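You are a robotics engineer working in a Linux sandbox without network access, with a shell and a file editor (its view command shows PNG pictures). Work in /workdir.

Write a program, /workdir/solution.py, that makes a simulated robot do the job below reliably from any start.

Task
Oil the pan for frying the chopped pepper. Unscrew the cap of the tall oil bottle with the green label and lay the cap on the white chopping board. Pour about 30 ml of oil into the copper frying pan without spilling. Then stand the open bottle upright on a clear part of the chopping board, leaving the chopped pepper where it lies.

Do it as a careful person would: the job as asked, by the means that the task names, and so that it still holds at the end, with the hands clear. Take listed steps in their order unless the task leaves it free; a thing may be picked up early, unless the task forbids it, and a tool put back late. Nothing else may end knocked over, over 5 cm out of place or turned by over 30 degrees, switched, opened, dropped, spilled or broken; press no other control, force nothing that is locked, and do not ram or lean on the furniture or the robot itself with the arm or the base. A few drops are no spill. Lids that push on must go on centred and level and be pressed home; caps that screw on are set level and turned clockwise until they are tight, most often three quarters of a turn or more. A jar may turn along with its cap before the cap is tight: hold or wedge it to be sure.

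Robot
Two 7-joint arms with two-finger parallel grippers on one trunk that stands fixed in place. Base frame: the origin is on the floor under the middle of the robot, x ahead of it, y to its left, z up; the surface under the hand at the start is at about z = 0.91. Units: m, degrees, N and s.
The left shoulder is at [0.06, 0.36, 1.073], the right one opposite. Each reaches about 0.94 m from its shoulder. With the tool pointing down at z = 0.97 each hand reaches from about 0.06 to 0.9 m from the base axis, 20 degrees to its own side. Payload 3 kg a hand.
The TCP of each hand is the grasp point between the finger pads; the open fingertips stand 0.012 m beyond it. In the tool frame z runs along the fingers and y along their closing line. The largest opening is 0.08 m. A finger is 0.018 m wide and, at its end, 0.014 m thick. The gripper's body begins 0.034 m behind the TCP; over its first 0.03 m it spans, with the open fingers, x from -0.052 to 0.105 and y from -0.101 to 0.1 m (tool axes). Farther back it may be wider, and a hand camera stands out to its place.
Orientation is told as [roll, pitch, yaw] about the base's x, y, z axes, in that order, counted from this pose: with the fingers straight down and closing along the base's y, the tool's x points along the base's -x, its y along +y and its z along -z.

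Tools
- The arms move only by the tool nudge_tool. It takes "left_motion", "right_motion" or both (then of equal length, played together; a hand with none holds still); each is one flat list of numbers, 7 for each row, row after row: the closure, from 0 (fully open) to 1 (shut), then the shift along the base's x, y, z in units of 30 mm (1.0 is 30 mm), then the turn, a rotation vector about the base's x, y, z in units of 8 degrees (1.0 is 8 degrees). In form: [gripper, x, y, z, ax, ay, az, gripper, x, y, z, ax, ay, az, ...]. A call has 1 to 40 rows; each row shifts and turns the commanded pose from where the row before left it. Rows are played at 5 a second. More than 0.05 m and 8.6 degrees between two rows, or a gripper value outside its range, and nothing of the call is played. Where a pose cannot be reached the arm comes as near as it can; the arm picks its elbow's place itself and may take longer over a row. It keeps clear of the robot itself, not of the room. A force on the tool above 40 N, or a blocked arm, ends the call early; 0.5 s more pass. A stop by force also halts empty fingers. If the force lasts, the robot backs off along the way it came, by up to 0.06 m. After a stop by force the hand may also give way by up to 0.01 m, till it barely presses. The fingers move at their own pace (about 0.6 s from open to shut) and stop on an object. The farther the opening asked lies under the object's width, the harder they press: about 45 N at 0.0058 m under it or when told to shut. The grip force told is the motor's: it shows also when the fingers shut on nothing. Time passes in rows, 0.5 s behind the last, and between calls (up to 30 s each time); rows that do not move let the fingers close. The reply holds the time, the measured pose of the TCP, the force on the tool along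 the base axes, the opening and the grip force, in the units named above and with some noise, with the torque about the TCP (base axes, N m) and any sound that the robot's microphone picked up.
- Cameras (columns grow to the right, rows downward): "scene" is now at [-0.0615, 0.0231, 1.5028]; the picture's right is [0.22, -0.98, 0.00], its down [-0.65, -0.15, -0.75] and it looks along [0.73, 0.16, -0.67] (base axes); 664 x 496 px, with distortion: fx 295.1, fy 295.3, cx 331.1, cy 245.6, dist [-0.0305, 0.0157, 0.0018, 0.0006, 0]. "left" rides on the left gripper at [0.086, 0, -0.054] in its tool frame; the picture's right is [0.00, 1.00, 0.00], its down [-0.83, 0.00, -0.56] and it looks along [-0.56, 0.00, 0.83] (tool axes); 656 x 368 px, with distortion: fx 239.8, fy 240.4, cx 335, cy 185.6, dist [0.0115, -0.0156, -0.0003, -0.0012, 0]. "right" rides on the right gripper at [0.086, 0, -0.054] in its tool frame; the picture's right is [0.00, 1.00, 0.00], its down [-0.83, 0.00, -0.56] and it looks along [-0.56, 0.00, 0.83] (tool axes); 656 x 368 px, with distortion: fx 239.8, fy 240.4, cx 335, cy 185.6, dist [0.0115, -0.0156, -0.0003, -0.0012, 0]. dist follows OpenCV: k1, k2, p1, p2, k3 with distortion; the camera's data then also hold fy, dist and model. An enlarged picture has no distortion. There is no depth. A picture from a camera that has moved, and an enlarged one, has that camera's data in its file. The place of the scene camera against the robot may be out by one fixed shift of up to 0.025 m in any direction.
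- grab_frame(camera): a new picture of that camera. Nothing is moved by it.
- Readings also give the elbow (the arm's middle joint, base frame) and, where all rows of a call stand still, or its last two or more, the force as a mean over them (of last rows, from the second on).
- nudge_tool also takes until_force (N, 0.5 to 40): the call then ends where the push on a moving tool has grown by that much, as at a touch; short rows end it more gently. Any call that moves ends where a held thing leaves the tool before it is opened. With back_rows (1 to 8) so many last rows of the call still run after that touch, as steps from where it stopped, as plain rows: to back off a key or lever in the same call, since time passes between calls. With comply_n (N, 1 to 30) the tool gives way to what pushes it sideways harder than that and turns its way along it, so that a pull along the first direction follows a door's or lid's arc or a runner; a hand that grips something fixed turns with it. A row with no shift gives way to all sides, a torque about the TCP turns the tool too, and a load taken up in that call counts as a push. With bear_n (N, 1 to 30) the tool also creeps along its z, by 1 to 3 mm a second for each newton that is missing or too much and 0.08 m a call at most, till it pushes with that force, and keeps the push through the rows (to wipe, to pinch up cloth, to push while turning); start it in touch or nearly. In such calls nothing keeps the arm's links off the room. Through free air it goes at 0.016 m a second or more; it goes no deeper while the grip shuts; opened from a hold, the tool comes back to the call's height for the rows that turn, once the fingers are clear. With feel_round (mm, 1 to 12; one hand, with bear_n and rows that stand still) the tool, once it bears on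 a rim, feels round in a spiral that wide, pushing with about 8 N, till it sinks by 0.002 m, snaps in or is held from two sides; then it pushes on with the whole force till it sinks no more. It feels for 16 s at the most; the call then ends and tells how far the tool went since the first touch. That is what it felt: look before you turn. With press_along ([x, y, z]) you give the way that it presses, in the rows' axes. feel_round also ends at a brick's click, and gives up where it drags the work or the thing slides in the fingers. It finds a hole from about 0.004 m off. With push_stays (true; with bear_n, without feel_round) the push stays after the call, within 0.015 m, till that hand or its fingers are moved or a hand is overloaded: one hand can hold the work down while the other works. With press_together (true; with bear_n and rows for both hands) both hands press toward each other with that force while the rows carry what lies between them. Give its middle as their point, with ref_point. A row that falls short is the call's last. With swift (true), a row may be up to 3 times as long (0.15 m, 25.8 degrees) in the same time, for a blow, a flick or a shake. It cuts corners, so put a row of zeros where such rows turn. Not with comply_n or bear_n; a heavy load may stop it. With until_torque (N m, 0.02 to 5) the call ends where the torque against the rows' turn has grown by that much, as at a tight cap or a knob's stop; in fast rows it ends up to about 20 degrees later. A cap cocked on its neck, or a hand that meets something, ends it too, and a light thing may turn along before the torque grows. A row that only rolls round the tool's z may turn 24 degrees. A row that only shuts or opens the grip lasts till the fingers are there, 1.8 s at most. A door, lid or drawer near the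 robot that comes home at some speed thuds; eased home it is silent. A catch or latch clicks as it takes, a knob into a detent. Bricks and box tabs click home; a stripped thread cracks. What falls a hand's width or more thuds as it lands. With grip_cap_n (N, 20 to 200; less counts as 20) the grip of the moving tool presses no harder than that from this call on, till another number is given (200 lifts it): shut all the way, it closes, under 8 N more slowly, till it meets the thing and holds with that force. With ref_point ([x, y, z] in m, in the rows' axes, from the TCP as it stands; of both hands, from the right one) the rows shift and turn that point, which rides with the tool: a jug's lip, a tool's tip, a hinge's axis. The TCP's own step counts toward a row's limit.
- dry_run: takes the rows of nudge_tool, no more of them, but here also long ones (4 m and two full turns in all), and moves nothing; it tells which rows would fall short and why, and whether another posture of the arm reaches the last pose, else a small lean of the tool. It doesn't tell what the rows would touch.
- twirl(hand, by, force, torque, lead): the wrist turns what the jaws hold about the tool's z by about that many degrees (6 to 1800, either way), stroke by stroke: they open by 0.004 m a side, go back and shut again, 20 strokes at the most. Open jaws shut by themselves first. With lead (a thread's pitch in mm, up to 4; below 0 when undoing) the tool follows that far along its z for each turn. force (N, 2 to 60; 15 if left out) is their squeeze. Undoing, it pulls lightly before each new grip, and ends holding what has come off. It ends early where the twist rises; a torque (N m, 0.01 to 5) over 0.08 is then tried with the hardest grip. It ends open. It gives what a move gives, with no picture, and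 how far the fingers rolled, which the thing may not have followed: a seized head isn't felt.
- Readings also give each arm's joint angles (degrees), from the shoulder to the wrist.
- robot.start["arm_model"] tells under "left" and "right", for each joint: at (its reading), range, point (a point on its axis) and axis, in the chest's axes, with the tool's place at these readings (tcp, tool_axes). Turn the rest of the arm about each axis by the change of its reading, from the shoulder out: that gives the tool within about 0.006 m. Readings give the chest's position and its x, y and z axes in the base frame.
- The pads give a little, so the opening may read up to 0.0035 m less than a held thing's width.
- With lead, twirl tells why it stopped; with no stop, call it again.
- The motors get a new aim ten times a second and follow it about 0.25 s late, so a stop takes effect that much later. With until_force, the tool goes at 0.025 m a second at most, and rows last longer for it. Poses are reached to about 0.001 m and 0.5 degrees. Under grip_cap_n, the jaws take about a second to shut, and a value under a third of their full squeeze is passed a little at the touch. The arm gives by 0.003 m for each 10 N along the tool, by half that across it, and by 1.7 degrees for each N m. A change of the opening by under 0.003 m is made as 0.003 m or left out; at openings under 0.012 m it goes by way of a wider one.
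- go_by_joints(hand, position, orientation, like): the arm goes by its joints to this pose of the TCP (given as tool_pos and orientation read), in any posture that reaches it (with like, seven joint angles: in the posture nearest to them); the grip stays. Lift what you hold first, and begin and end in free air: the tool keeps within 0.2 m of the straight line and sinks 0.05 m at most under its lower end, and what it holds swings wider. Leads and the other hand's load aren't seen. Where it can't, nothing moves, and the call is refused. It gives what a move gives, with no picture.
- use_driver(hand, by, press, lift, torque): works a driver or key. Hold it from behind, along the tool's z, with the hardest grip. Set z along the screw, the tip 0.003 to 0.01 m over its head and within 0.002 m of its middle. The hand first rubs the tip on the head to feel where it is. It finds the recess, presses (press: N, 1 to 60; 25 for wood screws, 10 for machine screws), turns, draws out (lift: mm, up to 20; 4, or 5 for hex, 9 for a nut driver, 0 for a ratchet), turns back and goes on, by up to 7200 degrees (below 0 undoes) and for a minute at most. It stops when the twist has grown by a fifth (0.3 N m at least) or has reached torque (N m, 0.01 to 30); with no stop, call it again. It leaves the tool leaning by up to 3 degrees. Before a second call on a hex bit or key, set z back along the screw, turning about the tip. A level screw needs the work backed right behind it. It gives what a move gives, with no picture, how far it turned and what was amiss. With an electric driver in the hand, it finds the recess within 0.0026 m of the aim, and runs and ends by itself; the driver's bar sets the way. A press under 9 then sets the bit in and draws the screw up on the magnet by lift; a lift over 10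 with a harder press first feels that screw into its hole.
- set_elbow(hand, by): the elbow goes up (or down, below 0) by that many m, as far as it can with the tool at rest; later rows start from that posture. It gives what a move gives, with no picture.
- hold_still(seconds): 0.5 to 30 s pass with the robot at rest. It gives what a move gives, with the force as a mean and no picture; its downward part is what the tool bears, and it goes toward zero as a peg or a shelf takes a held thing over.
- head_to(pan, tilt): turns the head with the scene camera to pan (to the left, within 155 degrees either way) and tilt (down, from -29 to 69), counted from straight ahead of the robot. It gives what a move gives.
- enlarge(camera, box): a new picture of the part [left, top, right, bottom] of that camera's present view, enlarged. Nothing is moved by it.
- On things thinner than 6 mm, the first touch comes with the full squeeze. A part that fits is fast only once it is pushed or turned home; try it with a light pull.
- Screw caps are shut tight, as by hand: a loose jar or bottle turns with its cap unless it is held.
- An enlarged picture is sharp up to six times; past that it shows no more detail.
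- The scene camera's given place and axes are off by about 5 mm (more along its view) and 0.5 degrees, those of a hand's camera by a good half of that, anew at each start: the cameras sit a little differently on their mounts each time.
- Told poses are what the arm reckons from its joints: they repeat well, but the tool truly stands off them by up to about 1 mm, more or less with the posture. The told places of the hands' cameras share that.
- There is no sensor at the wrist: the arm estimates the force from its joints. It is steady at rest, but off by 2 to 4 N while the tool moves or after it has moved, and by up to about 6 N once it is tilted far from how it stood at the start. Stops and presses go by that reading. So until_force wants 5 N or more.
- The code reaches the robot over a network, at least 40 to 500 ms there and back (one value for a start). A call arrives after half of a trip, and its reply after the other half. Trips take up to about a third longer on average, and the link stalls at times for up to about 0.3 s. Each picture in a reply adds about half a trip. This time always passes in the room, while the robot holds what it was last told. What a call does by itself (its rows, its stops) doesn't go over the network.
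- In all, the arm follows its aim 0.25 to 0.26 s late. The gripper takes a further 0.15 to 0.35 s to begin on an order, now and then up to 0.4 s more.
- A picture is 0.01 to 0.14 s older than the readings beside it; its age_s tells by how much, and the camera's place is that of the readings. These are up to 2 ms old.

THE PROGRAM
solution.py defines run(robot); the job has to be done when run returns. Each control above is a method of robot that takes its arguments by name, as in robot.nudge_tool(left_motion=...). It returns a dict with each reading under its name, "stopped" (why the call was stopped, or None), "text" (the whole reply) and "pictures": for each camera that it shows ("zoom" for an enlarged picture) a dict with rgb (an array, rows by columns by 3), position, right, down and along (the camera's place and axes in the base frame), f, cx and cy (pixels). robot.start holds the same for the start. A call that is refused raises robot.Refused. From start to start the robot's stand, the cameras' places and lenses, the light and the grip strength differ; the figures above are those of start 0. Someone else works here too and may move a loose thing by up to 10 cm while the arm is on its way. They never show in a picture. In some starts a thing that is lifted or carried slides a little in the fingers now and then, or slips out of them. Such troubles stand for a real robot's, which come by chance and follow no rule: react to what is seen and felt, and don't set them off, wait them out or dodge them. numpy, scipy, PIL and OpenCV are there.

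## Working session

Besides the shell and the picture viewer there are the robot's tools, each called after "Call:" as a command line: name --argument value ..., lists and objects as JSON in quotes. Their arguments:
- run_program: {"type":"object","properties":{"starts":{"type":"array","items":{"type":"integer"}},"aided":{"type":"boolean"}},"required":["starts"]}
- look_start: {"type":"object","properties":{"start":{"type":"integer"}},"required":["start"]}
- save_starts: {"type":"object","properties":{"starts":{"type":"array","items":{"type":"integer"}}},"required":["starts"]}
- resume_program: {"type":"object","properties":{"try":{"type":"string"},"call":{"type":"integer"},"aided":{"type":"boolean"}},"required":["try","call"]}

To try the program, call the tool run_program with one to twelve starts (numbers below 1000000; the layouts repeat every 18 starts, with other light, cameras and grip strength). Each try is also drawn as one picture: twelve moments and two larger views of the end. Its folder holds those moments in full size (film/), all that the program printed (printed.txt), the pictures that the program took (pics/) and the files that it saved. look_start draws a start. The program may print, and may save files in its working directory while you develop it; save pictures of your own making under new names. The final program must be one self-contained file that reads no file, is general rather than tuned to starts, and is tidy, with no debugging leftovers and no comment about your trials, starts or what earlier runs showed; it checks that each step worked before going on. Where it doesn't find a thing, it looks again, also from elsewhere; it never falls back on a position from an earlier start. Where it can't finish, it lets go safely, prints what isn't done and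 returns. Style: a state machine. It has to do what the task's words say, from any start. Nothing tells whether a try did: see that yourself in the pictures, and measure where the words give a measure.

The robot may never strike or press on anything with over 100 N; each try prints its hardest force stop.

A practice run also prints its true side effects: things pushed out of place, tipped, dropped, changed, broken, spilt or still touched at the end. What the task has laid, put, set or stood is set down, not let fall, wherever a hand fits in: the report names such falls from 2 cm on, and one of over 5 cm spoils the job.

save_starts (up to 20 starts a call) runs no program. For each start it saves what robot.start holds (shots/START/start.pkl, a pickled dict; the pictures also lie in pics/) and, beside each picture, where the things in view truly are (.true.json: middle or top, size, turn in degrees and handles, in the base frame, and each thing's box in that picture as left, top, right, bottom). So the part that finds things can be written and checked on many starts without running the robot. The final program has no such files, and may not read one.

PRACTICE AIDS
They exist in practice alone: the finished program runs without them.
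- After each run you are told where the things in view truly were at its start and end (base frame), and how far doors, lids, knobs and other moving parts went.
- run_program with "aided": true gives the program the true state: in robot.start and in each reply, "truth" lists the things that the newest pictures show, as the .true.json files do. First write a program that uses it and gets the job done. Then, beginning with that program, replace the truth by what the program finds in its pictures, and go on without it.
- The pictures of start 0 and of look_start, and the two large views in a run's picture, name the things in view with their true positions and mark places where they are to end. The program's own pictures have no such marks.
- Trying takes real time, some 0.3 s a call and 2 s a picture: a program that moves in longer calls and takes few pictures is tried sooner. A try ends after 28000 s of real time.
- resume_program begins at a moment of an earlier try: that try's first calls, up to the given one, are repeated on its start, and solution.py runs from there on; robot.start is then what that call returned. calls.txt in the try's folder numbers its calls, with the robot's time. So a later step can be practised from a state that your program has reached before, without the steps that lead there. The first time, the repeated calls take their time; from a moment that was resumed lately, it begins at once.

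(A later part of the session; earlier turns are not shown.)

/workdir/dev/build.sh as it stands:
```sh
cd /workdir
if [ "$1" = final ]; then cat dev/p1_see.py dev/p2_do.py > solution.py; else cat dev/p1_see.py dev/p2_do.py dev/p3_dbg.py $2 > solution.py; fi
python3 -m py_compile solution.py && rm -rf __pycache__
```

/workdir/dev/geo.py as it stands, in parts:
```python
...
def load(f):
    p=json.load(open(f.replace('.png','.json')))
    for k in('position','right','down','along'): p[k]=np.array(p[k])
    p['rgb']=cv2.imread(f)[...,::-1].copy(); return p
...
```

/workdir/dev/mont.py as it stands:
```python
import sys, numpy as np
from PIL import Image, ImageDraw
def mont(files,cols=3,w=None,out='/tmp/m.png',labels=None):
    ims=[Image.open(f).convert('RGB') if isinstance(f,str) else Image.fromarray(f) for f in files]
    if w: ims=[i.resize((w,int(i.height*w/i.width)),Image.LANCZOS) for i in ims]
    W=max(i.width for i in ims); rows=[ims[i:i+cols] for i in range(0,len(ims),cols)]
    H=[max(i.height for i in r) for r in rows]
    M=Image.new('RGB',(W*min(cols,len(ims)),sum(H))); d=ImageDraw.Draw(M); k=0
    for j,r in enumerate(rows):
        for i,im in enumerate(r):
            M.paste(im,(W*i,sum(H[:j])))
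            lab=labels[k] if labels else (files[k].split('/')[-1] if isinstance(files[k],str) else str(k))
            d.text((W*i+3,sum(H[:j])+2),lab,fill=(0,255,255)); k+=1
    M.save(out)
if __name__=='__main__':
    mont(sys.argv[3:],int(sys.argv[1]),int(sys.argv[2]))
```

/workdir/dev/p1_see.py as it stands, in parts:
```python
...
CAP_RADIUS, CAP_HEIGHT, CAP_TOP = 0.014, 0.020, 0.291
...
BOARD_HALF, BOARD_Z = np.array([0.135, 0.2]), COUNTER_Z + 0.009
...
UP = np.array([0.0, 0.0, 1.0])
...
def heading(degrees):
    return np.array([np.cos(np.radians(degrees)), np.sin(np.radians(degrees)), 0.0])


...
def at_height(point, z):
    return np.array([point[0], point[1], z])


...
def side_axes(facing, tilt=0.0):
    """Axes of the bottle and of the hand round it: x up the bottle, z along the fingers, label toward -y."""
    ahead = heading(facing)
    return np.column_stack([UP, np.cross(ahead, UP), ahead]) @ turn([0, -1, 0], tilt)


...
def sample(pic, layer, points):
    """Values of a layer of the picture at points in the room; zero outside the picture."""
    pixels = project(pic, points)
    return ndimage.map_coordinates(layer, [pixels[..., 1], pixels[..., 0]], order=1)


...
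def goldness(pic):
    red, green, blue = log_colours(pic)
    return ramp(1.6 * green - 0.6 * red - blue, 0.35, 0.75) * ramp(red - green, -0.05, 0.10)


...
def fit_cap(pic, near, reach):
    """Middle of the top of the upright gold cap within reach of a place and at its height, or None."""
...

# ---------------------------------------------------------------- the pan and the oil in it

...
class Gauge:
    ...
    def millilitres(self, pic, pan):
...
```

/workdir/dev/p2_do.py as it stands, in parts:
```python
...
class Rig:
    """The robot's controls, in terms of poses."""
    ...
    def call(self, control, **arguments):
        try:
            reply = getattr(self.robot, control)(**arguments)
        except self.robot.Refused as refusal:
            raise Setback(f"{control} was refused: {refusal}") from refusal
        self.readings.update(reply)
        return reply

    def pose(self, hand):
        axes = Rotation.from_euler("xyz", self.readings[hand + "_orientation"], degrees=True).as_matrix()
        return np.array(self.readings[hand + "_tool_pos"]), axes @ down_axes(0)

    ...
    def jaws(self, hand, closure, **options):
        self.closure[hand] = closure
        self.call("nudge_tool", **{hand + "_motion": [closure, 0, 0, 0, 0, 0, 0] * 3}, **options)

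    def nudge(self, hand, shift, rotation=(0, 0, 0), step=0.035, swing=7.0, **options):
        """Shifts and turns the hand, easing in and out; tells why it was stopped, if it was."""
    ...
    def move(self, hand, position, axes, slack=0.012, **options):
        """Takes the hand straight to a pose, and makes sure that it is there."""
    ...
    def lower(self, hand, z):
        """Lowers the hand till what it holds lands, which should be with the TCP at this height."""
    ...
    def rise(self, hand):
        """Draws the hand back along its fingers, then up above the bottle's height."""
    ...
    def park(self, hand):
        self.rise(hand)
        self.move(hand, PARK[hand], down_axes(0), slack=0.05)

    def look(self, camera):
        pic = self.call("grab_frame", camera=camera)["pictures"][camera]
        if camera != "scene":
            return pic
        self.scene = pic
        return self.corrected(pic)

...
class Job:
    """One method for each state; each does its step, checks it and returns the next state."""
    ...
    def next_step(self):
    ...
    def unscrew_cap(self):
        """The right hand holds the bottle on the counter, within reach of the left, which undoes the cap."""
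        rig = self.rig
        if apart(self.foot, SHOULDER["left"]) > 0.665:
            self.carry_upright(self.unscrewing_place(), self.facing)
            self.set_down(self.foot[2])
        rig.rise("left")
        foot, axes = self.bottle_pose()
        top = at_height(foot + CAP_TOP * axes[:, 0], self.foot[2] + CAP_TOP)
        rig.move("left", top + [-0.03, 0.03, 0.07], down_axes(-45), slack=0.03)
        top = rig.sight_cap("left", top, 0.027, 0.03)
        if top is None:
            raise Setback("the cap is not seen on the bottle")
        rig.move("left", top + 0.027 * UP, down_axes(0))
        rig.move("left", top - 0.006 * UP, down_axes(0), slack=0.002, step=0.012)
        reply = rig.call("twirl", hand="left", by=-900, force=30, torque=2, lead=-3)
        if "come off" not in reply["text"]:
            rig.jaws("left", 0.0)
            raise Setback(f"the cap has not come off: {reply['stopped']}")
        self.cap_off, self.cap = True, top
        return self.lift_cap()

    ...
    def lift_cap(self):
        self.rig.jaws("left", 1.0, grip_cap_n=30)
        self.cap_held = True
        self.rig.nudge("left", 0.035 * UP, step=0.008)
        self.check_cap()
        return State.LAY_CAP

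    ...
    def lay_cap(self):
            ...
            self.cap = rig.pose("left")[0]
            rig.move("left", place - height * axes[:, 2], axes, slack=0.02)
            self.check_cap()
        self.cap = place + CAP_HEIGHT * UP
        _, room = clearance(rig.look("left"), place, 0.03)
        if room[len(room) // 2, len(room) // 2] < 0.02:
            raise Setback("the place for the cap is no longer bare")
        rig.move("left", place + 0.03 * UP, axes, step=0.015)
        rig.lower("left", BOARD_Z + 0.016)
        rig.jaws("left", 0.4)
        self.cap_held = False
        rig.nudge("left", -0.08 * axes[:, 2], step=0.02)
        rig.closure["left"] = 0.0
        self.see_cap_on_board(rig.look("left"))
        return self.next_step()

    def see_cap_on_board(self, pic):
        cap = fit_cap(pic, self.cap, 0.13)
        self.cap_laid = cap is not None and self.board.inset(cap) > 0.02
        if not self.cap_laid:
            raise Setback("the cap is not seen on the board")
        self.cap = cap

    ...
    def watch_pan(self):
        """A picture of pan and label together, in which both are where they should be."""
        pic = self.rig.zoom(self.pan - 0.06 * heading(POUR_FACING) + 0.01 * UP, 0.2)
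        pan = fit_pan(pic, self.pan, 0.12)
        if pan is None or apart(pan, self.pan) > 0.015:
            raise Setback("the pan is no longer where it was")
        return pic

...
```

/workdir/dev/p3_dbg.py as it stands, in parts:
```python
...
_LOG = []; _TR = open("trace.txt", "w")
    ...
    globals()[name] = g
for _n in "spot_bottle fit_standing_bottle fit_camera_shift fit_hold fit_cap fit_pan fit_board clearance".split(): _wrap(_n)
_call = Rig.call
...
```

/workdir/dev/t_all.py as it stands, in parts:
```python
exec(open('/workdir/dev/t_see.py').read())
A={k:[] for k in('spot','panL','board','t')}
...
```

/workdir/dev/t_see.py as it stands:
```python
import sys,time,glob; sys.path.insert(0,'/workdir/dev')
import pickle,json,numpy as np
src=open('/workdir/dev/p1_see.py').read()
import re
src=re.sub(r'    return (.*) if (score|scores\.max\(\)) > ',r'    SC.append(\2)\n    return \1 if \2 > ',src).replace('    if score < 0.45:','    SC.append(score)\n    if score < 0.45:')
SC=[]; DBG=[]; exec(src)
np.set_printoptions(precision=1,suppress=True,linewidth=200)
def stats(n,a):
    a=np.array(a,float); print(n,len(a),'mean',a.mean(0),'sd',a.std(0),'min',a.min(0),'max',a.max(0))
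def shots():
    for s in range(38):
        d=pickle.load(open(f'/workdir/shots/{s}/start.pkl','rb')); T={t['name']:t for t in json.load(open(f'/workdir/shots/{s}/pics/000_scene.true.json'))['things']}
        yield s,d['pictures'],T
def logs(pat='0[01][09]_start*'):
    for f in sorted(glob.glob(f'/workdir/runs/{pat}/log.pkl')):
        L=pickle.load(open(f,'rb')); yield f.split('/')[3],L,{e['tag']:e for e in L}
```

```bash
cd /workdir; cat > dev/tr.sh <<'E'
# usage: tr.sh run from to
awk -v a=$2 -v b=$3 '{n=($1=="STATE")?$3:$1; if(n+0>0) c=n+0; if(c>=a&&c<=b) print}' /workdir/runs/$1/trace.txt | sed 's/nudge_tool/n/; s/ q \[[^]]*\]//' | cut -c1-150
E
sh dev/tr.sh 013_start5 42 84; ls runs/013_start5/pics | head -60 | tr '\n' ' '
```

```text
42 n 58.9 l [0.5219, -0.0897, 1.2281] [-0.1, 0.1, 0.3] F [0.9, 0.8, 0.4] w 0.08 
43 n 60.8 l [0.5222, -0.0905, 1.195] [-0.1, 0.2, -0.2] F [-0.2, -0.4, 1.8] w 0.08 
44 twirl 95.1 l [0.5227, -0.0901, 1.2036] [-0.3, -0.2, 49.8] F [-0.7, -0.1, -0.8] w 0.0318 it has come off its thread and is still held
45 n 96.4 l [0.5229, -0.0901, 1.2035] [-0.3, -0.2, 49.8] F [-0.9, -0.3, -0.9] w 0.0315 
46 n 98.7 l [0.523, -0.0902, 1.238] [-0.3, -0.2, 49.8] F [0.3, 0.5, -1.0] w 0.0315 
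STATE lay_cap 46
47 n 99.9 l [0.5215, -0.0902, 1.2707] [-0.3, -0.2, 49.8] F [0.4, 0.2, -0.7] w 0.0315 
    48 fit_board -> ([ 0.852 -0.05   0.919], 2.132) s0.51
49 n 104.0 l [0.673, 0.0691, 1.2695] [-0.2, -10.2, -24.6] F [-1.0, 1.1, 0.4] w 0.0315 
    50 fit_board -> ([ 0.855 -0.052  0.919], 1.983) s0.62
    50 clearance -> (arr, arr) s0.62
51 n 106.9 l [0.7356, 0.0878, 1.1349] [-0.1, -9.8, -22.3] F [1.1, 0.4, -0.8] w 0.0315 
52 n 109.2 l [0.7609, 0.0762, 0.9795] [0.2, -10.2, -21.9] F [0.1, -1.5, 2.0] w 0.0315 
    53 clearance -> (arr, arr) s0.62
54 n 111.6 l [0.7706, 0.0728, 0.9483] [0.2, -10.0, -21.9] F [0.2, -0.7, 1.5] w 0.0315 
55 n 114.5 l [0.7712, 0.0724, 0.9336] [0.2, -10.0, -21.9] F [0.7, -0.5, 1.1] w 0.0315 stopped in row 11 (left hand): the force on the tool changed by 
56 n 116.0 l [0.7712, 0.0725, 0.9334] [0.2, -10.0, -21.9] F [0.6, -0.4, 0.6] w 0.0485 
57 n 118.1 l [0.7571, 0.0771, 1.012] [0.2, -10.0, -21.9] F [-0.6, -0.3, -0.9] w 0.0485 
    58 fit_cap -> None s0.30
SETBACK the cap is not seen on the board
STATE recover 58
    59 fit_hold -> (0.116, 0.004, -0.375) s0.76
STATE find_cap 59
60 n 120.7 l [0.7573, 0.0771, 1.012] [0.2, -10.0, -21.9] F [-0.7, -0.4, -0.1] w 0.08 
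61 n 123.2 l [0.7413, 0.0833, 1.1306] [0.2, -10.0, -21.9] F [0.0, -0.7, 0.2] w 0.08 
SOUND heard: thud
62 n 125.5 l [0.6904, 0.1047, 1.2694] [0.2, -10.0, -21.9] F [0.3, -0.3, 0.2] w 0.08 
63 n 126.8 l [0.6738, 0.0678, 1.2702] [0.0, -9.7, -25.0] F [-0.2, 0.6, 0.5] w 0.08 
    64 fit_board -> ([ 0.855 -0.052  0.919], 2.017) s0.61
    65 fit_cap -> None s0.61
    65 fit_cap -> [0.761 0.107 0.93 ] s0.62
66 n 130.1 l [0.7584, 0.1089, 1.1387] [-0.4, -1.2, -20.0] F [-0.4, 0.6, 0.9] w 0.08 
67 n 132.5 l [0.7595, 0.107, 0.9889] [0.4, -1.2, -20.0] F [-0.3, 0.7, 1.3] w 0.08 
    68 fit_cap -> [0.762 0.105 0.939] s0.77
69 n 133.8 l [0.7616, 0.1046, 0.9794] [-0.3, -1.0, -19.5] F [-0.3, 0.1, 0.8] w 0.08 
70 n 136.9 l [0.7624, 0.1046, 0.9352] [-0.1, -1.4, -20.0] F [-0.7, -0.5, 1.6] w 0.08 
71 n 140.1 l [0.7623, 0.1042, 0.935] [-0.1, -1.4, -20.0] F [-0.6, -0.2, 0.8] w 0.0318 
72 n 142.4 l [0.7628, 0.1045, 0.9699] [-0.1, -1.4, -20.0] F [0.2, 1.5, -1.2] w 0.0318 
STATE lay_cap 72
73 n 144.9 l [0.7598, 0.1053, 1.0898] [-0.1, -1.3, -20.0] F [-0.4, 0.4, -1.6] w 0.0318 
74 n 147.4 l [0.6993, 0.128, 1.27] [-0.1, -1.3, -20.0] F [1.1, -1.6, -0.9] w 0.0318 
75 n 148.7 l [0.6741, 0.0685, 1.2697] [0.0, -9.9, -24.9] F [0.6, 1.7, 0.4] w 0.0318 
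    76 fit_board -> ([ 0.852 -0.052  0.919], 1.970) s0.61
    76 clearance -> (arr, arr) s0.61
77 n 151.6 l [0.7327, 0.0912, 1.1359] [-0.1, -10.1, -21.9] F [-1.0, 0.3, 0.6] w 0.0318 
78 n 153.9 l [0.757, 0.08, 0.9786] [0.3, -9.8, -21.4] F [0.7, -0.3, 0.6] w 0.0318 
    79 clearance -> (arr, arr) s0.61
80 n 156.2 l [0.7688, 0.0781, 0.9486] [-0.1, -10.1, -21.9] F [-1.9, -0.7, 1.2] w 0.0318 
81 n 158.8 l [0.7688, 0.0773, 0.9361] [-0.1, -10.0, -21.9] F [-0.2, 0.8, 0.7] w 0.0318 stopped in row 9 (left hand): the force on the tool changed by 
82 n 160.3 l [0.7689, 0.0773, 0.9362] [-0.1, -10.0, -21.9] F [-0.3, 0.7, 0.9] w 0.0478 
83 n 162.4 l [0.7553, 0.0825, 1.0158] [-0.1, -10.1, -21.8] F [0.9, -1.1, -1.3] w 0.0478 
    84 fit_cap -> [0.767 0.074 0.939] s0.80
STATE pour 84
000_left.json 000_left.png 000_right.json 000_right.png 000_scene.json 000_scene.png 003_scene.json 003_scene.png 004_zoom.json 004_zoom.png 006_right.json 006_right.png 009_right.json 009_right.png 010_zoom.json 010_zoom.png 011_zoom.json 011_zoom.png 012_zoom.json 012_zoom.png 015_zoom.json 015_zoom.png 017_zoom.json 017_zoom.png 020_zoom.json 020_zoom.png 021_zoom.json 021_zoom.png 025_zoom.json 025_zoom.png 027_zoom.json 027_zoom.png 028_scene.json 028_scene.png 029_scene.json 029_scene.png 030_zoom.json 030_zoom.png 032_zoom.json 032_zoom.png 034_zoom.json 034_zoom.png 037_zoom.json 037_zoom.png 039_zoom.json 039_zoom.png 042_zoom.json 042_zoom.png 046_left.json 046_left.png 049_left.json 049_left.png 057_scene.json 057_scene.png 059_left.json 059_left.png 063_left.json 063_left.png 069_left.json 069_left.png 
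```

```bash
cd /workdir/runs/013_start5/pics; ls *left.png | tr '\n' ' '; python3 /workdir/dev/mont.py 3 600 $(ls *left.png | sed -n '4,12p')
```

```text
000_left.png 046_left.png 049_left.png 059_left.png 063_left.png 069_left.png 076_left.png 081_left.png 091_left.png 095_left.png 101_left.png 239_left.png 259_left.png 272_left.png 
```

View /tmp/m.png

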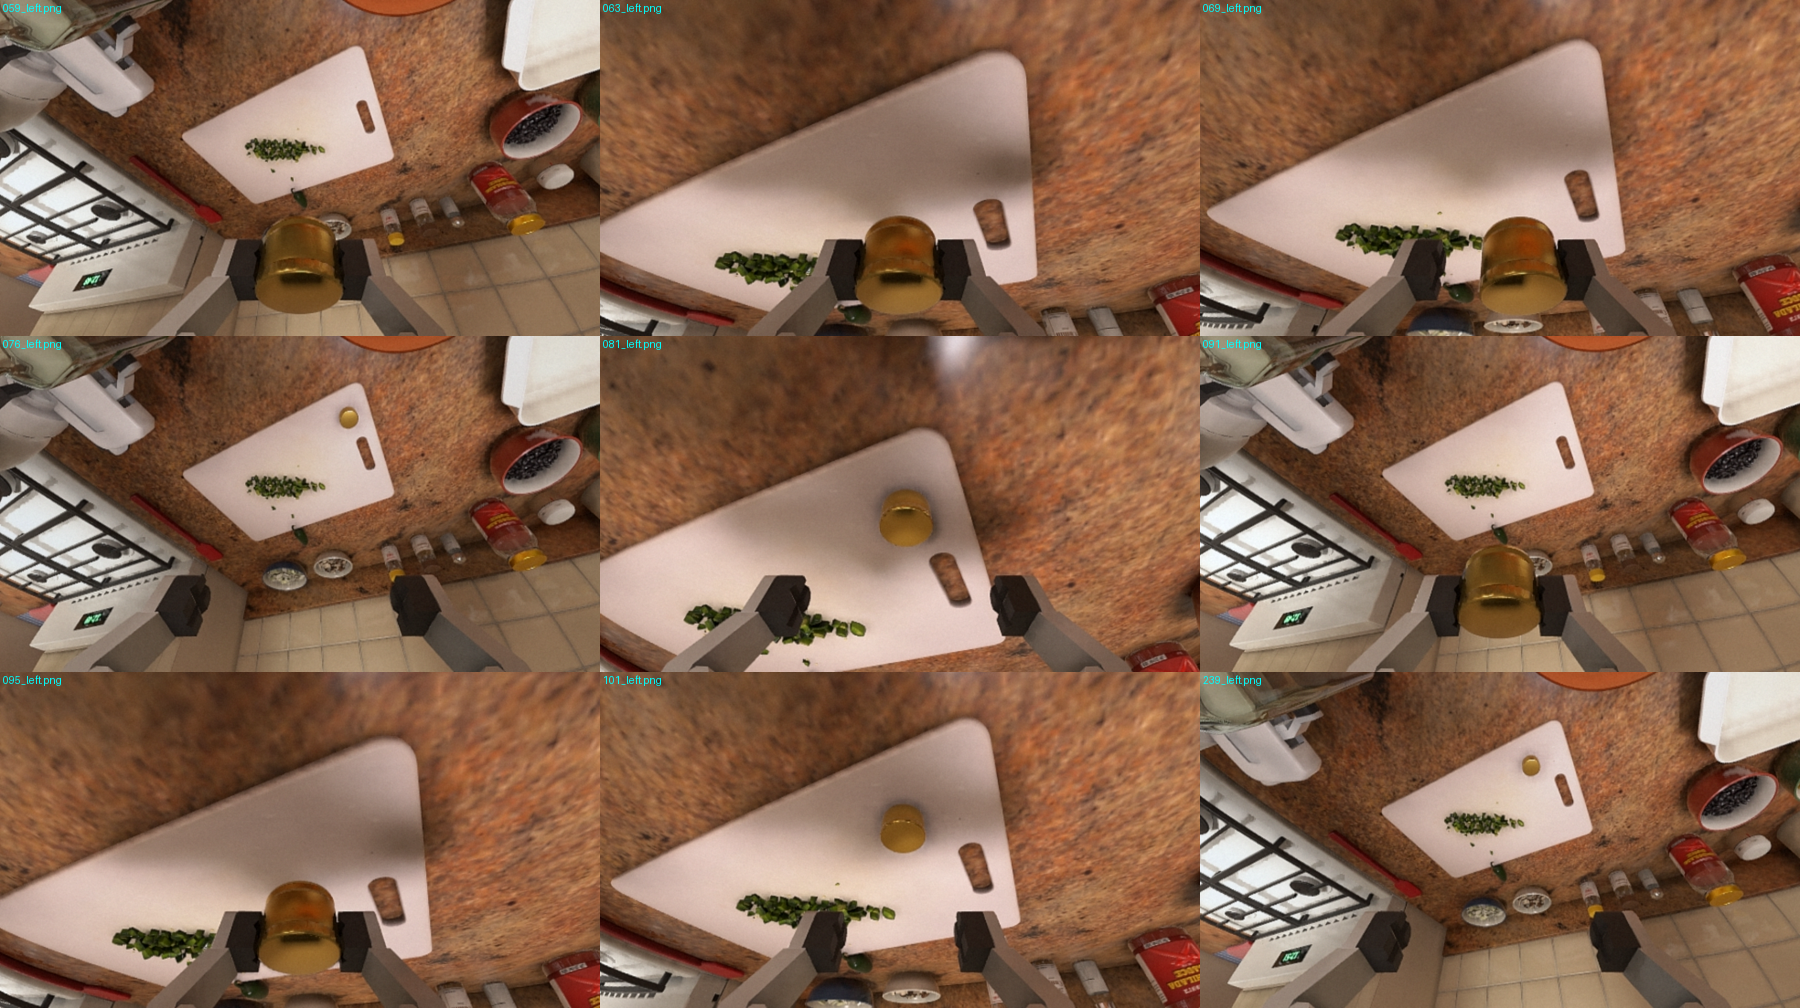

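```bash
cd /workdir; sed -n 48,62p runs/013_start5/calls.txt | cut -c1-140
cat > /tmp/x.py <<'E'

def run(robot):
    rig = Rig.__new__(Rig); rig.robot = robot; rig.readings = dict(robot.start); rig.closure = {"left": 1.0, "right": 1.0}
    def see(tag):
        p, ax = rig.pose("left"); pic = rig.look("left"); c = fit_cap(pic, at_height(p, BOARD_Z + CAP_HEIGHT), 0.05)
        T = {t["name"]: t for t in rig.readings.get("truth", [])}.get("lid", {})
        print(tag, p, rig.readings["left_gripper_width"], None if c is None else (c - p) @ ax * 1e3, f"s{_SC[0]:.2f}", T.get("centre"), T.get("tilt"))
    see("held"); rig.jaws("left", 0.25); see("open")
    p, ax = rig.pose("left")
    rig.nudge("left", 0.006 * UP); see("up6")
    rig.call("hold_still", seconds=3); see("wait")
    for k in range(2):
        s = [0.25, 0, 0, 0.25, 0, 0, 0, 0.25, 0, 0, -0.25, 0, 0, 0]
        rig.call("nudge_tool", left_motion=s * 3); see("bob")
    rig.nudge("left", 0.006 * UP); see("up12")
E
sh dev/build.sh dev /tmp/x.py
```

```text
48 100.1 s grab_frame
49 104.0 s nudge_tool
50 104.2 s grab_frame
51 106.9 s nudge_tool
52 109.2 s nudge_tool
53 109.5 s grab_frame
54 111.6 s nudge_tool
55 114.5 s nudge_tool
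56 116.0 s nudge_tool
57 118.1 s nudge_tool
58 118.4 s grab_frame
59 118.8 s enlarge
60 120.7 s nudge_tool
61 123.2 s nudge_tool
62 125.5 s nudge_tool
```

Call:
resume_program --try "013_start5" --call 55 --aided true

```text
start 5: the program ran to its end; ended at 128 s after 13 calls; force stops 0; side effects: oil is still touched; oil/cap is still touched; picture: runs/014_start5/film.png
truly, at the start (base frame, m): olive oil bottle middle [0.575, -0.15, 1.054], turned -90.0 degrees; frying pan middle [0.555, 0.347, 0.953], turned -90.0 degrees; chopping board top [0.86, -0.07, 0.919], turned -88.0 degrees; lid middle [0.575, -0.15, 1.191], turned -90.0 degrees
truly, at the end (base frame, m): olive oil bottle middle [0.524, -0.09, 1.055], turned -89.0 degrees; frying pan middle [0.555, 0.347, 0.953], turned -90.0 degrees; chopping board top [0.86, -0.07, 0.919], turned -88.0 degrees; lid middle [0.775, 0.086, 0.944], turned -123.0 degrees; jalapeno piece middle [0.85, -0.028, 0.928], turned -99.0 degrees; jalapeno piece middle [0.858, -0.021, 0.922], turned -89.0 degrees; jalapeno piece middle [0.845, -0.031, 0.922], turned -94.0 degrees; jalapeno piece middle [0.872, -0.007, 0.922], turned -92.0 degrees; jalapeno piece middle [0.852, -0.03, 0.922], turned -89.0 degrees; jalapeno piece middle [0.878, -0.003, 0.921], turned -82.0 degrees; jalapeno piece middle [0.887, 0.01, 0.923], turned -90.0 degrees; jalapeno piece middle [0.858, -0.031, 0.927], turned -87.0 degrees; jalapeno piece middle [0.868, -0.023, 0.923], turned -90.0 degrees; jalapeno piece middle [0.849, -0.041, 0.926], turned -68.0 degrees; jalapeno piece middle [0.887, -0.009, 0.924], turned -90.0 degrees; jalapeno piece middle [0.874, -0.026, 0.929], turned -86.0 degrees
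truly, parts that move: top drawer unit drawer slides from 0 (shut) to 475 (open) mm: 0 at the start, 0 to 0 on the way, 0 at the end; gas range front left knob turns from 0 (shut) to 160 (open) degrees: 0 at the start, 0 to 0 on the way, 0 at the end; second drawer unit drawer slides from 0 (shut) to 475 (open) mm: 0 at the start, 0 to 0 on the way, 0 at the end
held [0.771 0.073 0.934] 0.0315 [-8.733 -4.152 -3.958] s0.54 [0.77, 0.073, 0.932] 10
open [0.771 0.073 0.933] 0.0605 None s0.47 [0.776, 0.086, 0.932] 9
up6 [0.77  0.073 0.94 ] 0.0605 [-17.331  13.253   3.915] s0.51 [0.775, 0.086, 0.938] 9
wait [0.77  0.072 0.94 ] 0.0605 [-17.978  13.555   4.03 ] s0.51 [0.775, 0.086, 0.938] 9
bob [0.771 0.072 0.94 ] 0.0605 None s0.46 [0.775, 0.086, 0.938] 9
bob [0.77  0.072 0.94 ] 0.0605 [-17.346  13.877   3.818] s0.50 [0.775, 0.086, 0.938] 9
up12 [0.771 0.073 0.945] 0.0605 None s0.42 [0.775, 0.086, 0.944] 9
```

```bash
cd /workdir; cat > /tmp/x.py <<'E'

def run(robot):
    rig = Rig.__new__(Rig); rig.robot = robot; rig.readings = dict(robot.start); rig.closure = {"left": 1.0, "right": 1.0}
    def see(tag):
        p, ax = rig.pose("left"); pic = rig.look("left")
        T = {t["name"]: t for t in rig.readings.get("truth", [])}.get("lid", {})
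        print(tag, p, rig.readings["left_gripper_width"], rig.readings["left_contact_force"], T.get("centre"), T.get("tilt"), T.get("yaw"))
        return T.get("centre")[2] < 0.9305
    def test(tag):
        rig.nudge("left", 0.006 * UP); ok = see(tag); rig.nudge("left", -0.006 * UP); return ok
    rig.call("enlarge", camera="left", box=[230, 200, 440, 368])
    rig.jaws("left", 0.25); see("open")
    rig.call("enlarge", camera="left", box=[260, 200, 470, 368])
    rig.nudge("left", -0.004 * UP, step=0.002, until_force=7); see("pressed")
    if test("after press"): return
    rig.jaws("left", 1.0, grip_cap_n=20); see("shut"); rig.jaws("left", 0.25)
    if test("after reshut"): return
    rig.nudge("left", np.zeros(3), 20 * UP); see("rolled")
    if test("after roll"): return
    rig.nudge("left", 0.015 * heading(-22)); see("slid")
    if test("after slide"): return
    rig.call("nudge_tool", left_motion=[0.25, 0, 0, 1, 0, 0, 0, 0.25, 0, 0, 0, 0, 0, 0], swift=True); see("jerk")
E
sh dev/build.sh dev /tmp/x.py
```

```text
(no output)
```

Call:
resume_program --try "013_start5" --call 55 --aided true

```text
start 5: the program ran to its end; ended at 129 s after 15 calls; force stops 0; side effects: board is still touched; oil is still touched; picture: runs/015_start5/film.png
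truly, at the start (base frame, m): olive oil bottle middle [0.575, -0.15, 1.054], turned -90.0 degrees; frying pan middle [0.555, 0.347, 0.953], turned -90.0 degrees; chopping board top [0.86, -0.07, 0.919], turned -88.0 degrees; lid middle [0.575, -0.15, 1.191], turned -90.0 degrees
truly, at the end (base frame, m): olive oil bottle middle [0.524, -0.09, 1.055], turned -89.0 degrees; frying pan middle [0.555, 0.347, 0.953], turned -90.0 degrees; chopping board top [0.86, -0.071, 0.919], turned -88.0 degrees; lid middle [0.772, 0.072, 0.929], turned -121.0 degrees; jalapeno piece middle [0.85, -0.029, 0.928], turned -99.0 degrees; jalapeno piece middle [0.858, -0.022, 0.922], turned -89.0 degrees; jalapeno piece middle [0.845, -0.032, 0.922], turned -93.0 degrees; jalapeno piece middle [0.872, -0.007, 0.922], turned -91.0 degrees; jalapeno piece middle [0.852, -0.03, 0.922], turned -89.0 degrees; pepper seed middle [0.881, 0.002, 0.92], turned -122.0 degrees; jalapeno piece middle [0.879, -0.003, 0.921], turned -82.0 degrees; jalapeno piece middle [0.887, 0.009, 0.923], turned -90.0 degrees; jalapeno piece middle [0.858, -0.032, 0.927], turned -84.0 degrees; jalapeno piece middle [0.885, -0.002, 0.921], turned -92.0 degrees; jalapeno piece middle [0.868, -0.024, 0.923], turned -90.0 degrees; jalapeno piece middle [0.86, -0.034, 0.922], turned -91.0 degrees
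open [0.771 0.073 0.933] 0.0605 [0.6, -0.4, 0.6] [0.776, 0.086, 0.932] 9 -123.0
pressed [0.771 0.072 0.933] 0.0605 [-1.3, -0.2, 5.5] [0.775, 0.086, 0.931] 9 -123.0
after press [0.77  0.072 0.935] 0.0605 [0.4, -1.5, 0.0] [0.775, 0.086, 0.934] 9 -123.0
shut [0.771 0.073 0.933] 0.032 [-2.8, 0.0, 7.8] [0.772, 0.072, 0.929] 0 -121.0
after reshut [0.77  0.072 0.935] 0.06 [-0.2, -1.2, -1.2] [0.772, 0.072, 0.929] 0 -121.0
```

```bash
cd /workdir; python3 dev/mont.py 2 700 $(ls runs/015_start5/pics/*zoom.png | tail -2)
```

```text
(no output)
```

View /tmp/m.png

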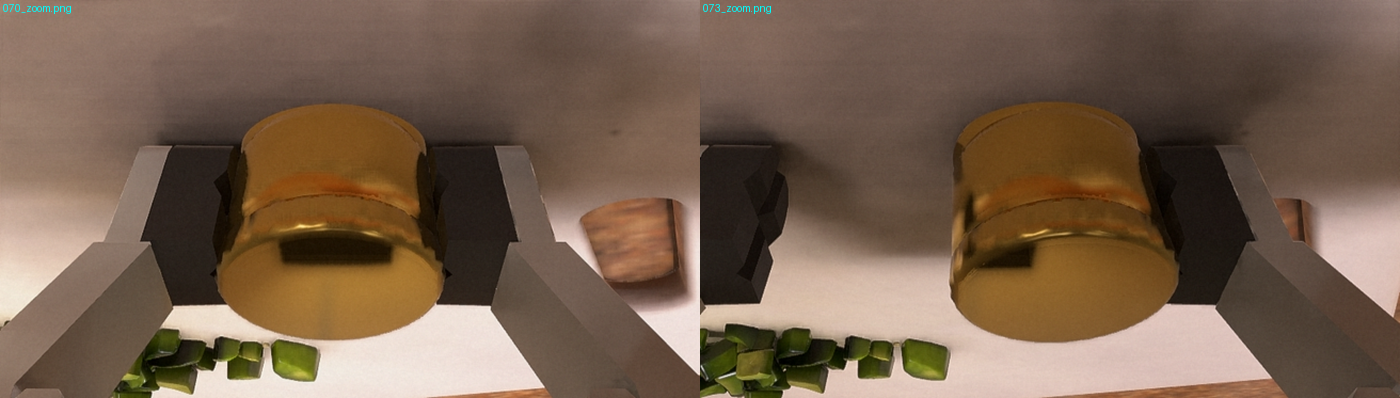

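```bash
cd /workdir; cat > dev/level.py <<'E'
import sys; exec(open('/workdir/dev/t_see.py').read())
from mont import mont
ims=[];lab=[]
for f in sorted(glob.glob(f'/workdir/runs/{sys.argv[1]}_start*/log.pkl'))[:int(sys.argv[2])]:
    L=[e for e in pickle.load(open(f,'rb')) if e[2]=='level']
    for e in (L[0],L[-1]):
        p,foot,fa=e[3]; ax=side_axes(fa)
        up,side=np.meshgrid(np.arange(.15,-.01,-.0002),np.arange(-.04,.04,.0005),indexing='ij')
        G=foot+up[...,None]*UP+side[...,None]*ax[:,1]-.028*ax[:,2]
        im=np.stack([sample(p,p['rgb'][...,i].astype(float),G) for i in range(3)],-1); im=(255*(im/255)**.6).astype(np.uint8).copy()
        for z in range(0,150,10): r=int((150-z)*5); im[r,:12]=[0,255,0]; cv2.putText(im,str(z),(12,r+3),0,.35,(0,255,0))
        ims.append(im); lab.append(f"{f.split('/')[3][9:]} {e[1]} {e[4]:.1f}")
mont(ims,12,None,'/tmp/m.png',lab)
E
python3 dev/level.py 013 6
```

```text
(no output)
```

View /tmp/m.png

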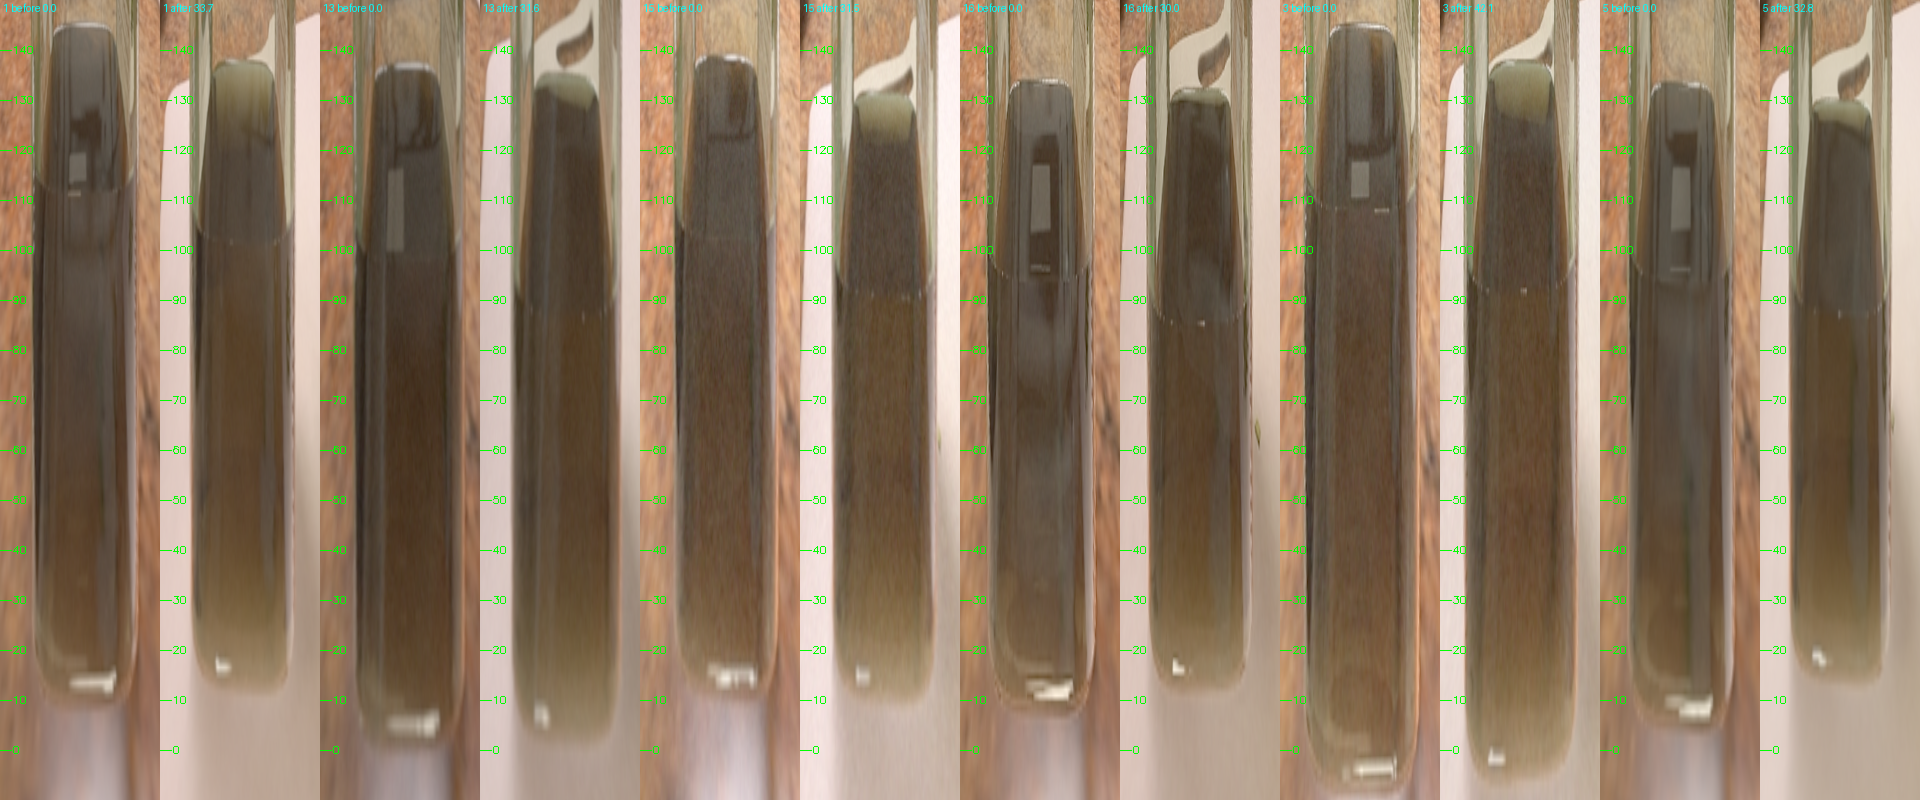

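```bash
cd /workdir; grep -n "hold_still" runs/013_start13/calls.txt; tail -3 runs/013_start13/calls.txt; cat > /tmp/x.py <<'E'

def side_view(job, tag):
    rig = job.rig; rig.look("scene")
    T = {t["name"]: t for t in rig.readings["truth"]}["olive oil bottle"]
    foot = np.array(T["centre"]) - 0.144 * UP; fa = T["yaw"] + 180
    z = heading(fa - 34); x = heading(fa - 124); axes = np.column_stack([x, np.cross(z, x), z])
    tcp = foot - 0.19 * heading(fa) + 0.105 * UP - axes @ [0.086, 0, -0.054]
    rig.rise("right"); rig.move("right", at_height(tcp, 1.3), side_axes(fa), slack=.05); rig.move("right", at_height(tcp, 1.3), axes, slack=.05)
    rig.move("right", at_height(tcp, 1.05), axes, slack=.003)
    for box in ([190, 100, 480, 270], [285, 130, 400, 240]):
        p = rig.call("enlarge", camera="right", box=box)["pictures"]["zoom"]; _LOG.append((0, tag, "side", [p, foot, fa], job.oil))
    rig.move("right", at_height(tcp, 1.3), axes, slack=.05); rig.move("right", at_height(tcp, 1.3), side_axes(fa), slack=.05)
_fb = Job.find_bottle; _ck = Job.check; _tb = Job.tip_back
Job.find_bottle = lambda s: (side_view(s, "before") if not s.cap_off else 0, _fb(s))[1]
def _tb2(s):
    for w in (3, 5, 10): s.rig.call("hold_still", seconds=w); print("later", w, s.gauge.millilitres(s.watch_pan(), s.pan))
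    _tb(s)
Job.tip_back = _tb2
def _ck2(s):
    r = _ck(s); print("end", s.gauge.millilitres(s.watch_pan(), s.pan)); side_view(s, "after"); s.rig.park("right"); return r
Job.check = _ck2
_J0 = Job.tilt
Job.tilt = lambda s: _J0(s) if s.hold else 0.0
E
python3 - <<'E'
s=open('/workdir/dev/p1_see.py').read()
s=s.replace('''# ---------------------------------------------------------------- the pan and''','''def cap_offset(pic, position, axes):
    """How far the cap between the fingers stands to one side of the TCP."""
    sideways = np.arange(-0.04, 0.04, 0.001)
    gold = sample(pic, goldness(pic), position + np.outer(sideways, axes[:, 1]))
    return sideways @ gold / (gold.sum() + 1e-6)


# ---------------------------------------------------------------- the pan and''')
open('/workdir/dev/p1_see.py','w').write(s)
s=open('/workdir/dev/p2_do.py').read()
s=s.replace('''        rig.lower("left", BOARD_Z + 0.016)
        rig.jaws("left", 0.4)
        self.cap_held = False
        rig.nudge("left", -0.08 * axes[:, 2], step=0.02)
        rig.closure["left"] = 0.0
        self.see_cap_on_board(rig.look("left"))
        return self.next_step()
''','''        rig.lower("left", BOARD_Z + 0.017)
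        self.release_cap()
        self.see_cap_on_board(rig.look("left"))
        return self.next_step()

    def release_cap(self):
        """Opens the hand, and does so afresh if the cap goes aside with a finger; then draws the hand back."""
        rig = self.rig
        held = cap_offset(rig.look("left"), *rig.pose("left"))
        for _ in range(4):
            rig.jaws("left", 0.25)
            if abs(cap_offset(rig.look("left"), *rig.pose("left")) - held) < 0.006:
                break
            rig.jaws("left", 1.0)
            rig.nudge("left", -0.002 * UP, step=0.001, until_force=7)
        rig.jaws("left", 0.25)
        self.cap_held = False
        rig.nudge("left", -0.08 * rig.pose("left")[1][:, 2], step=0.02)
        rig.closure["left"] = 0.0
''')
s=s.replace('grip_cap_n=30','grip_cap_n=20').replace('top - 0.006 * UP','top - 0.005 * UP')
open('/workdir/dev/p2_do.py','w').write(s)
s=open('/workdir/dev/p3_dbg.py').read()
s=s.replace('fit_cap fit_pan','fit_cap cap_offset fit_pan')
open('/workdir/dev/p3_dbg.py','w').write(s)
E
sh dev/build.sh dev /tmp/x.py
```

```text
146:146 164.6 s hold_still
206 223.7 s grab_frame
207 227.9 s nudge_tool
208 227.9 s enlarge
```

Call:
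run_program --starts '[17,18]' --aided true

```text
start 17: the program ran to its end; ended at 43 s after 21 calls; force stops 0; side effects: none; picture: runs/016_start17/film.png
truly, at the start (base frame, m): olive oil bottle middle [0.575, -0.15, 1.054], turned -90.0 degrees; frying pan middle [0.555, 0.347, 0.953], turned -90.0 degrees; chopping board top [0.86, -0.07, 0.919], turned -88.0 degrees; lid middle [0.575, -0.15, 1.191], turned -90.0 degrees
truly, at the end (base frame, m): olive oil bottle middle [0.575, -0.15, 1.054], turned -90.0 degrees; frying pan middle [0.555, 0.347, 0.953], turned -90.0 degrees; chopping board top [0.86, -0.07, 0.919], turned -88.0 degrees; lid middle [0.575, -0.15, 1.191], turned -90.0 degrees
FIND_BOTTLE: the right hand stays 0.001 m and 36 degrees from its aim.
FIND_BOTTLE: the right hand stays 0.001 m and 36 degrees from its aim.
FIND_BOTTLE: the right hand stays 0.001 m and 36 degrees from its aim.
FIND_BOTTLE: the right hand stays 0.001 m and 36 degrees from its aim.
FIND_BOTTLE: the right hand stays 0.000 m and 36 degrees from its aim.
Not done: unscrewing the cap; laying the cap on the board; pouring 30 ml (about 0 ml are in the pan); standing the bottle on the board.

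start 18: the program ran to its end; ended at 47 s after 21 calls; force stops 0; side effects: none; picture: runs/016_start18/film.png
truly, at the start (base frame, m): olive oil bottle middle [0.525, -0.15, 1.054], turned -90.0 degrees; frying pan middle [0.505, 0.347, 0.953], turned -90.0 degrees; chopping board top [0.81, -0.07, 0.919], turned -88.0 degrees; lid middle [0.525, -0.15, 1.191], turned -90.0 degrees
truly, at the end (base frame, m): olive oil bottle middle [0.525, -0.15, 1.054], turned -90.0 degrees; frying pan middle [0.505, 0.347, 0.953], turned -90.0 degrees; chopping board top [0.81, -0.07, 0.919], turned -88.0 degrees; lid middle [0.525, -0.15, 1.191], turned -90.0 degrees
FIND_BOTTLE: the right hand stays 0.001 m and 38 degrees from its aim.
FIND_BOTTLE: the right hand stays 0.001 m and 38 degrees from its aim.
FIND_BOTTLE: the right hand stays 0.001 m and 38 degrees from its aim.
FIND_BOTTLE: the right hand stays 0.001 m and 38 degrees from its aim.
FIND_BOTTLE: the right hand stays 0.000 m and 38 degrees from its aim.
Not done: unscrewing the cap; laying the cap on the board; pouring 30 ml (about 0 ml are in the pan); standing the bottle on the board.
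```

```bash
cd /workdir; sed -i 's/z = heading(fa - 34); x = heading(fa - 124)/z = heading(fa + 34); x = heading(fa + 124)/' /tmp/x.py; cp /tmp/x.py dev/x_side.py; sh dev/build.sh dev /tmp/x.py
```

```text
(no output)
```

Call:
run_program --starts '[18,19]' --aided true

```text
start 18: the program ran to its end; ended at 384 s after 240 calls; force stops 0; side effects: none; picture: runs/017_start18/film.png
truly, at the start (base frame, m): olive oil bottle middle [0.525, -0.15, 1.054], turned -90.0 degrees; frying pan middle [0.505, 0.347, 0.953], turned -90.0 degrees; chopping board top [0.81, -0.07, 0.919], turned -88.0 degrees; lid middle [0.525, -0.15, 1.191], turned -90.0 degrees
truly, at the end (base frame, m): olive oil bottle middle [0.734, -0.015, 1.063], turned -106.0 degrees; frying pan middle [0.505, 0.347, 0.953], turned -90.0 degrees; chopping board top [0.81, -0.07, 0.919], turned -88.0 degrees
truly, parts that move: top drawer unit drawer slides from 0 (shut) to 475 (open) mm: 0 at the start, 0 to 0 on the way, 0 at the end; gas range front left knob turns from 0 (shut) to 160 (open) degrees: 0 at the start, 0 to 0 on the way, 0 at the end; second drawer unit drawer slides from 0 (shut) to 475 (open) mm: 0 at the start, 0 to 0 on the way, 0 at the end
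later 3 32.77349999999999
later 5 32.77349999999999
later 10 32.8095
end 32.80499999999999
Done: about 33 ml of oil are in the pan; cap and bottle are on the board.
92.8:4.5 92.8:12.0 92.8:18.4 92.8:24.4 81.0:32.7 81.0:32.8 81.0:32.8 81.0:32.8 0.0:32.8

start 19: the program ran to its end; ended at 386 s after 225 calls; force stops 0; side effects: none; picture: runs/017_start19/film.png
truly, at the start (base frame, m): olive oil bottle middle [0.525, -0.1, 1.054], turned -90.0 degrees; frying pan middle [0.505, 0.397, 0.953], turned -90.0 degrees; chopping board top [0.81, -0.02, 0.919], turned -88.0 degrees; lid middle [0.525, -0.1, 1.191], turned -90.0 degrees
truly, at the end (base frame, m): olive oil bottle middle [0.736, 0.041, 1.063], turned -106.0 degrees; frying pan middle [0.505, 0.397, 0.953], turned -90.0 degrees; chopping board top [0.81, -0.02, 0.919], turned -88.0 degrees; front left burner cap middle [0.5, -0.598, 0.935], turned -90.0 degrees
truly, parts that move: top drawer unit drawer slides from 0 (shut) to 475 (open) mm: 0 at the start, 0 to 0 on the way, 0 at the end; gas range front left knob turns from 0 (shut) to 160 (open) degrees: 0 at the start, 0 to 0 on the way, 0 at the end; second drawer unit drawer slides from 0 (shut) to 475 (open) mm: 0 at the start, 0 to 0 on the way, 0 at the end
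later 3 31.817249999999994
later 5 31.808249999999994
later 10 31.812749999999998
end 31.83075
Done: about 32 ml of oil are in the pan; cap and bottle are on the board.
91.2:1.4 92.7:6.7 92.6:13.4 91.7:19.6 91.7:24.8 79.4:31.8 79.4:31.8 79.4:31.8 79.4:31.8 0.0:31.8
```

```bash
cd /workdir; cat > /tmp/g.py <<'E'
exec(open('/workdir/dev/t_see.py').read())
from mont import mont
ims=[];lab=[]
for f in sorted(glob.glob('/workdir/runs/017_start*/log.pkl')):
    L=[e for e in pickle.load(open(f,'rb')) if e[2]=='side']
    for e in (L[1],L[3]):
        p,foot,fa=e[3]; ax=side_axes(fa); print(p['rgb'].shape,p['f'],p['position']-foot)
        up,side=np.meshgrid(np.arange(.14,.07,-.0001),np.arange(-.04,.04,.0002),indexing='ij')
        G=foot+up[...,None]*UP+side[...,None]*ax[:,1]-.022*ax[:,2]
        im=np.stack([sample(p,p['rgb'][...,i].astype(float),G) for i in range(3)],-1); im=(255*(im/255)**.7).astype(np.uint8).copy()
        for z in range(72,140,2): r=int((140-z)*10); im[r,:8 if z%10 else 20]=[0,255,0]; cv2.putText(im,str(z),(20,r+3),0,.35,(0,255,0)) if z%10==0 else 0
        for y in range(-38,40,2): im[-8 if y%10 else -20:,(y+40)*5]=[0,255,0]
        ims.append(im); lab.append(f"{f.split('/')[3][9:]} {e[1]} {e[4]:.1f}")
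mont(ims,4,None,'/tmp/m.png',lab)
E
python3 /tmp/g.py
```

```text
(373, 656, 3) 815.5 [ 0.  -0.2  0.1]
(373, 656, 3) 815.5 [-0.1 -0.2  0.1]
(373, 656, 3) 815.5 [-0.  -0.2  0.1]
(373, 656, 3) 815.5 [-0.1 -0.2  0.1]
```

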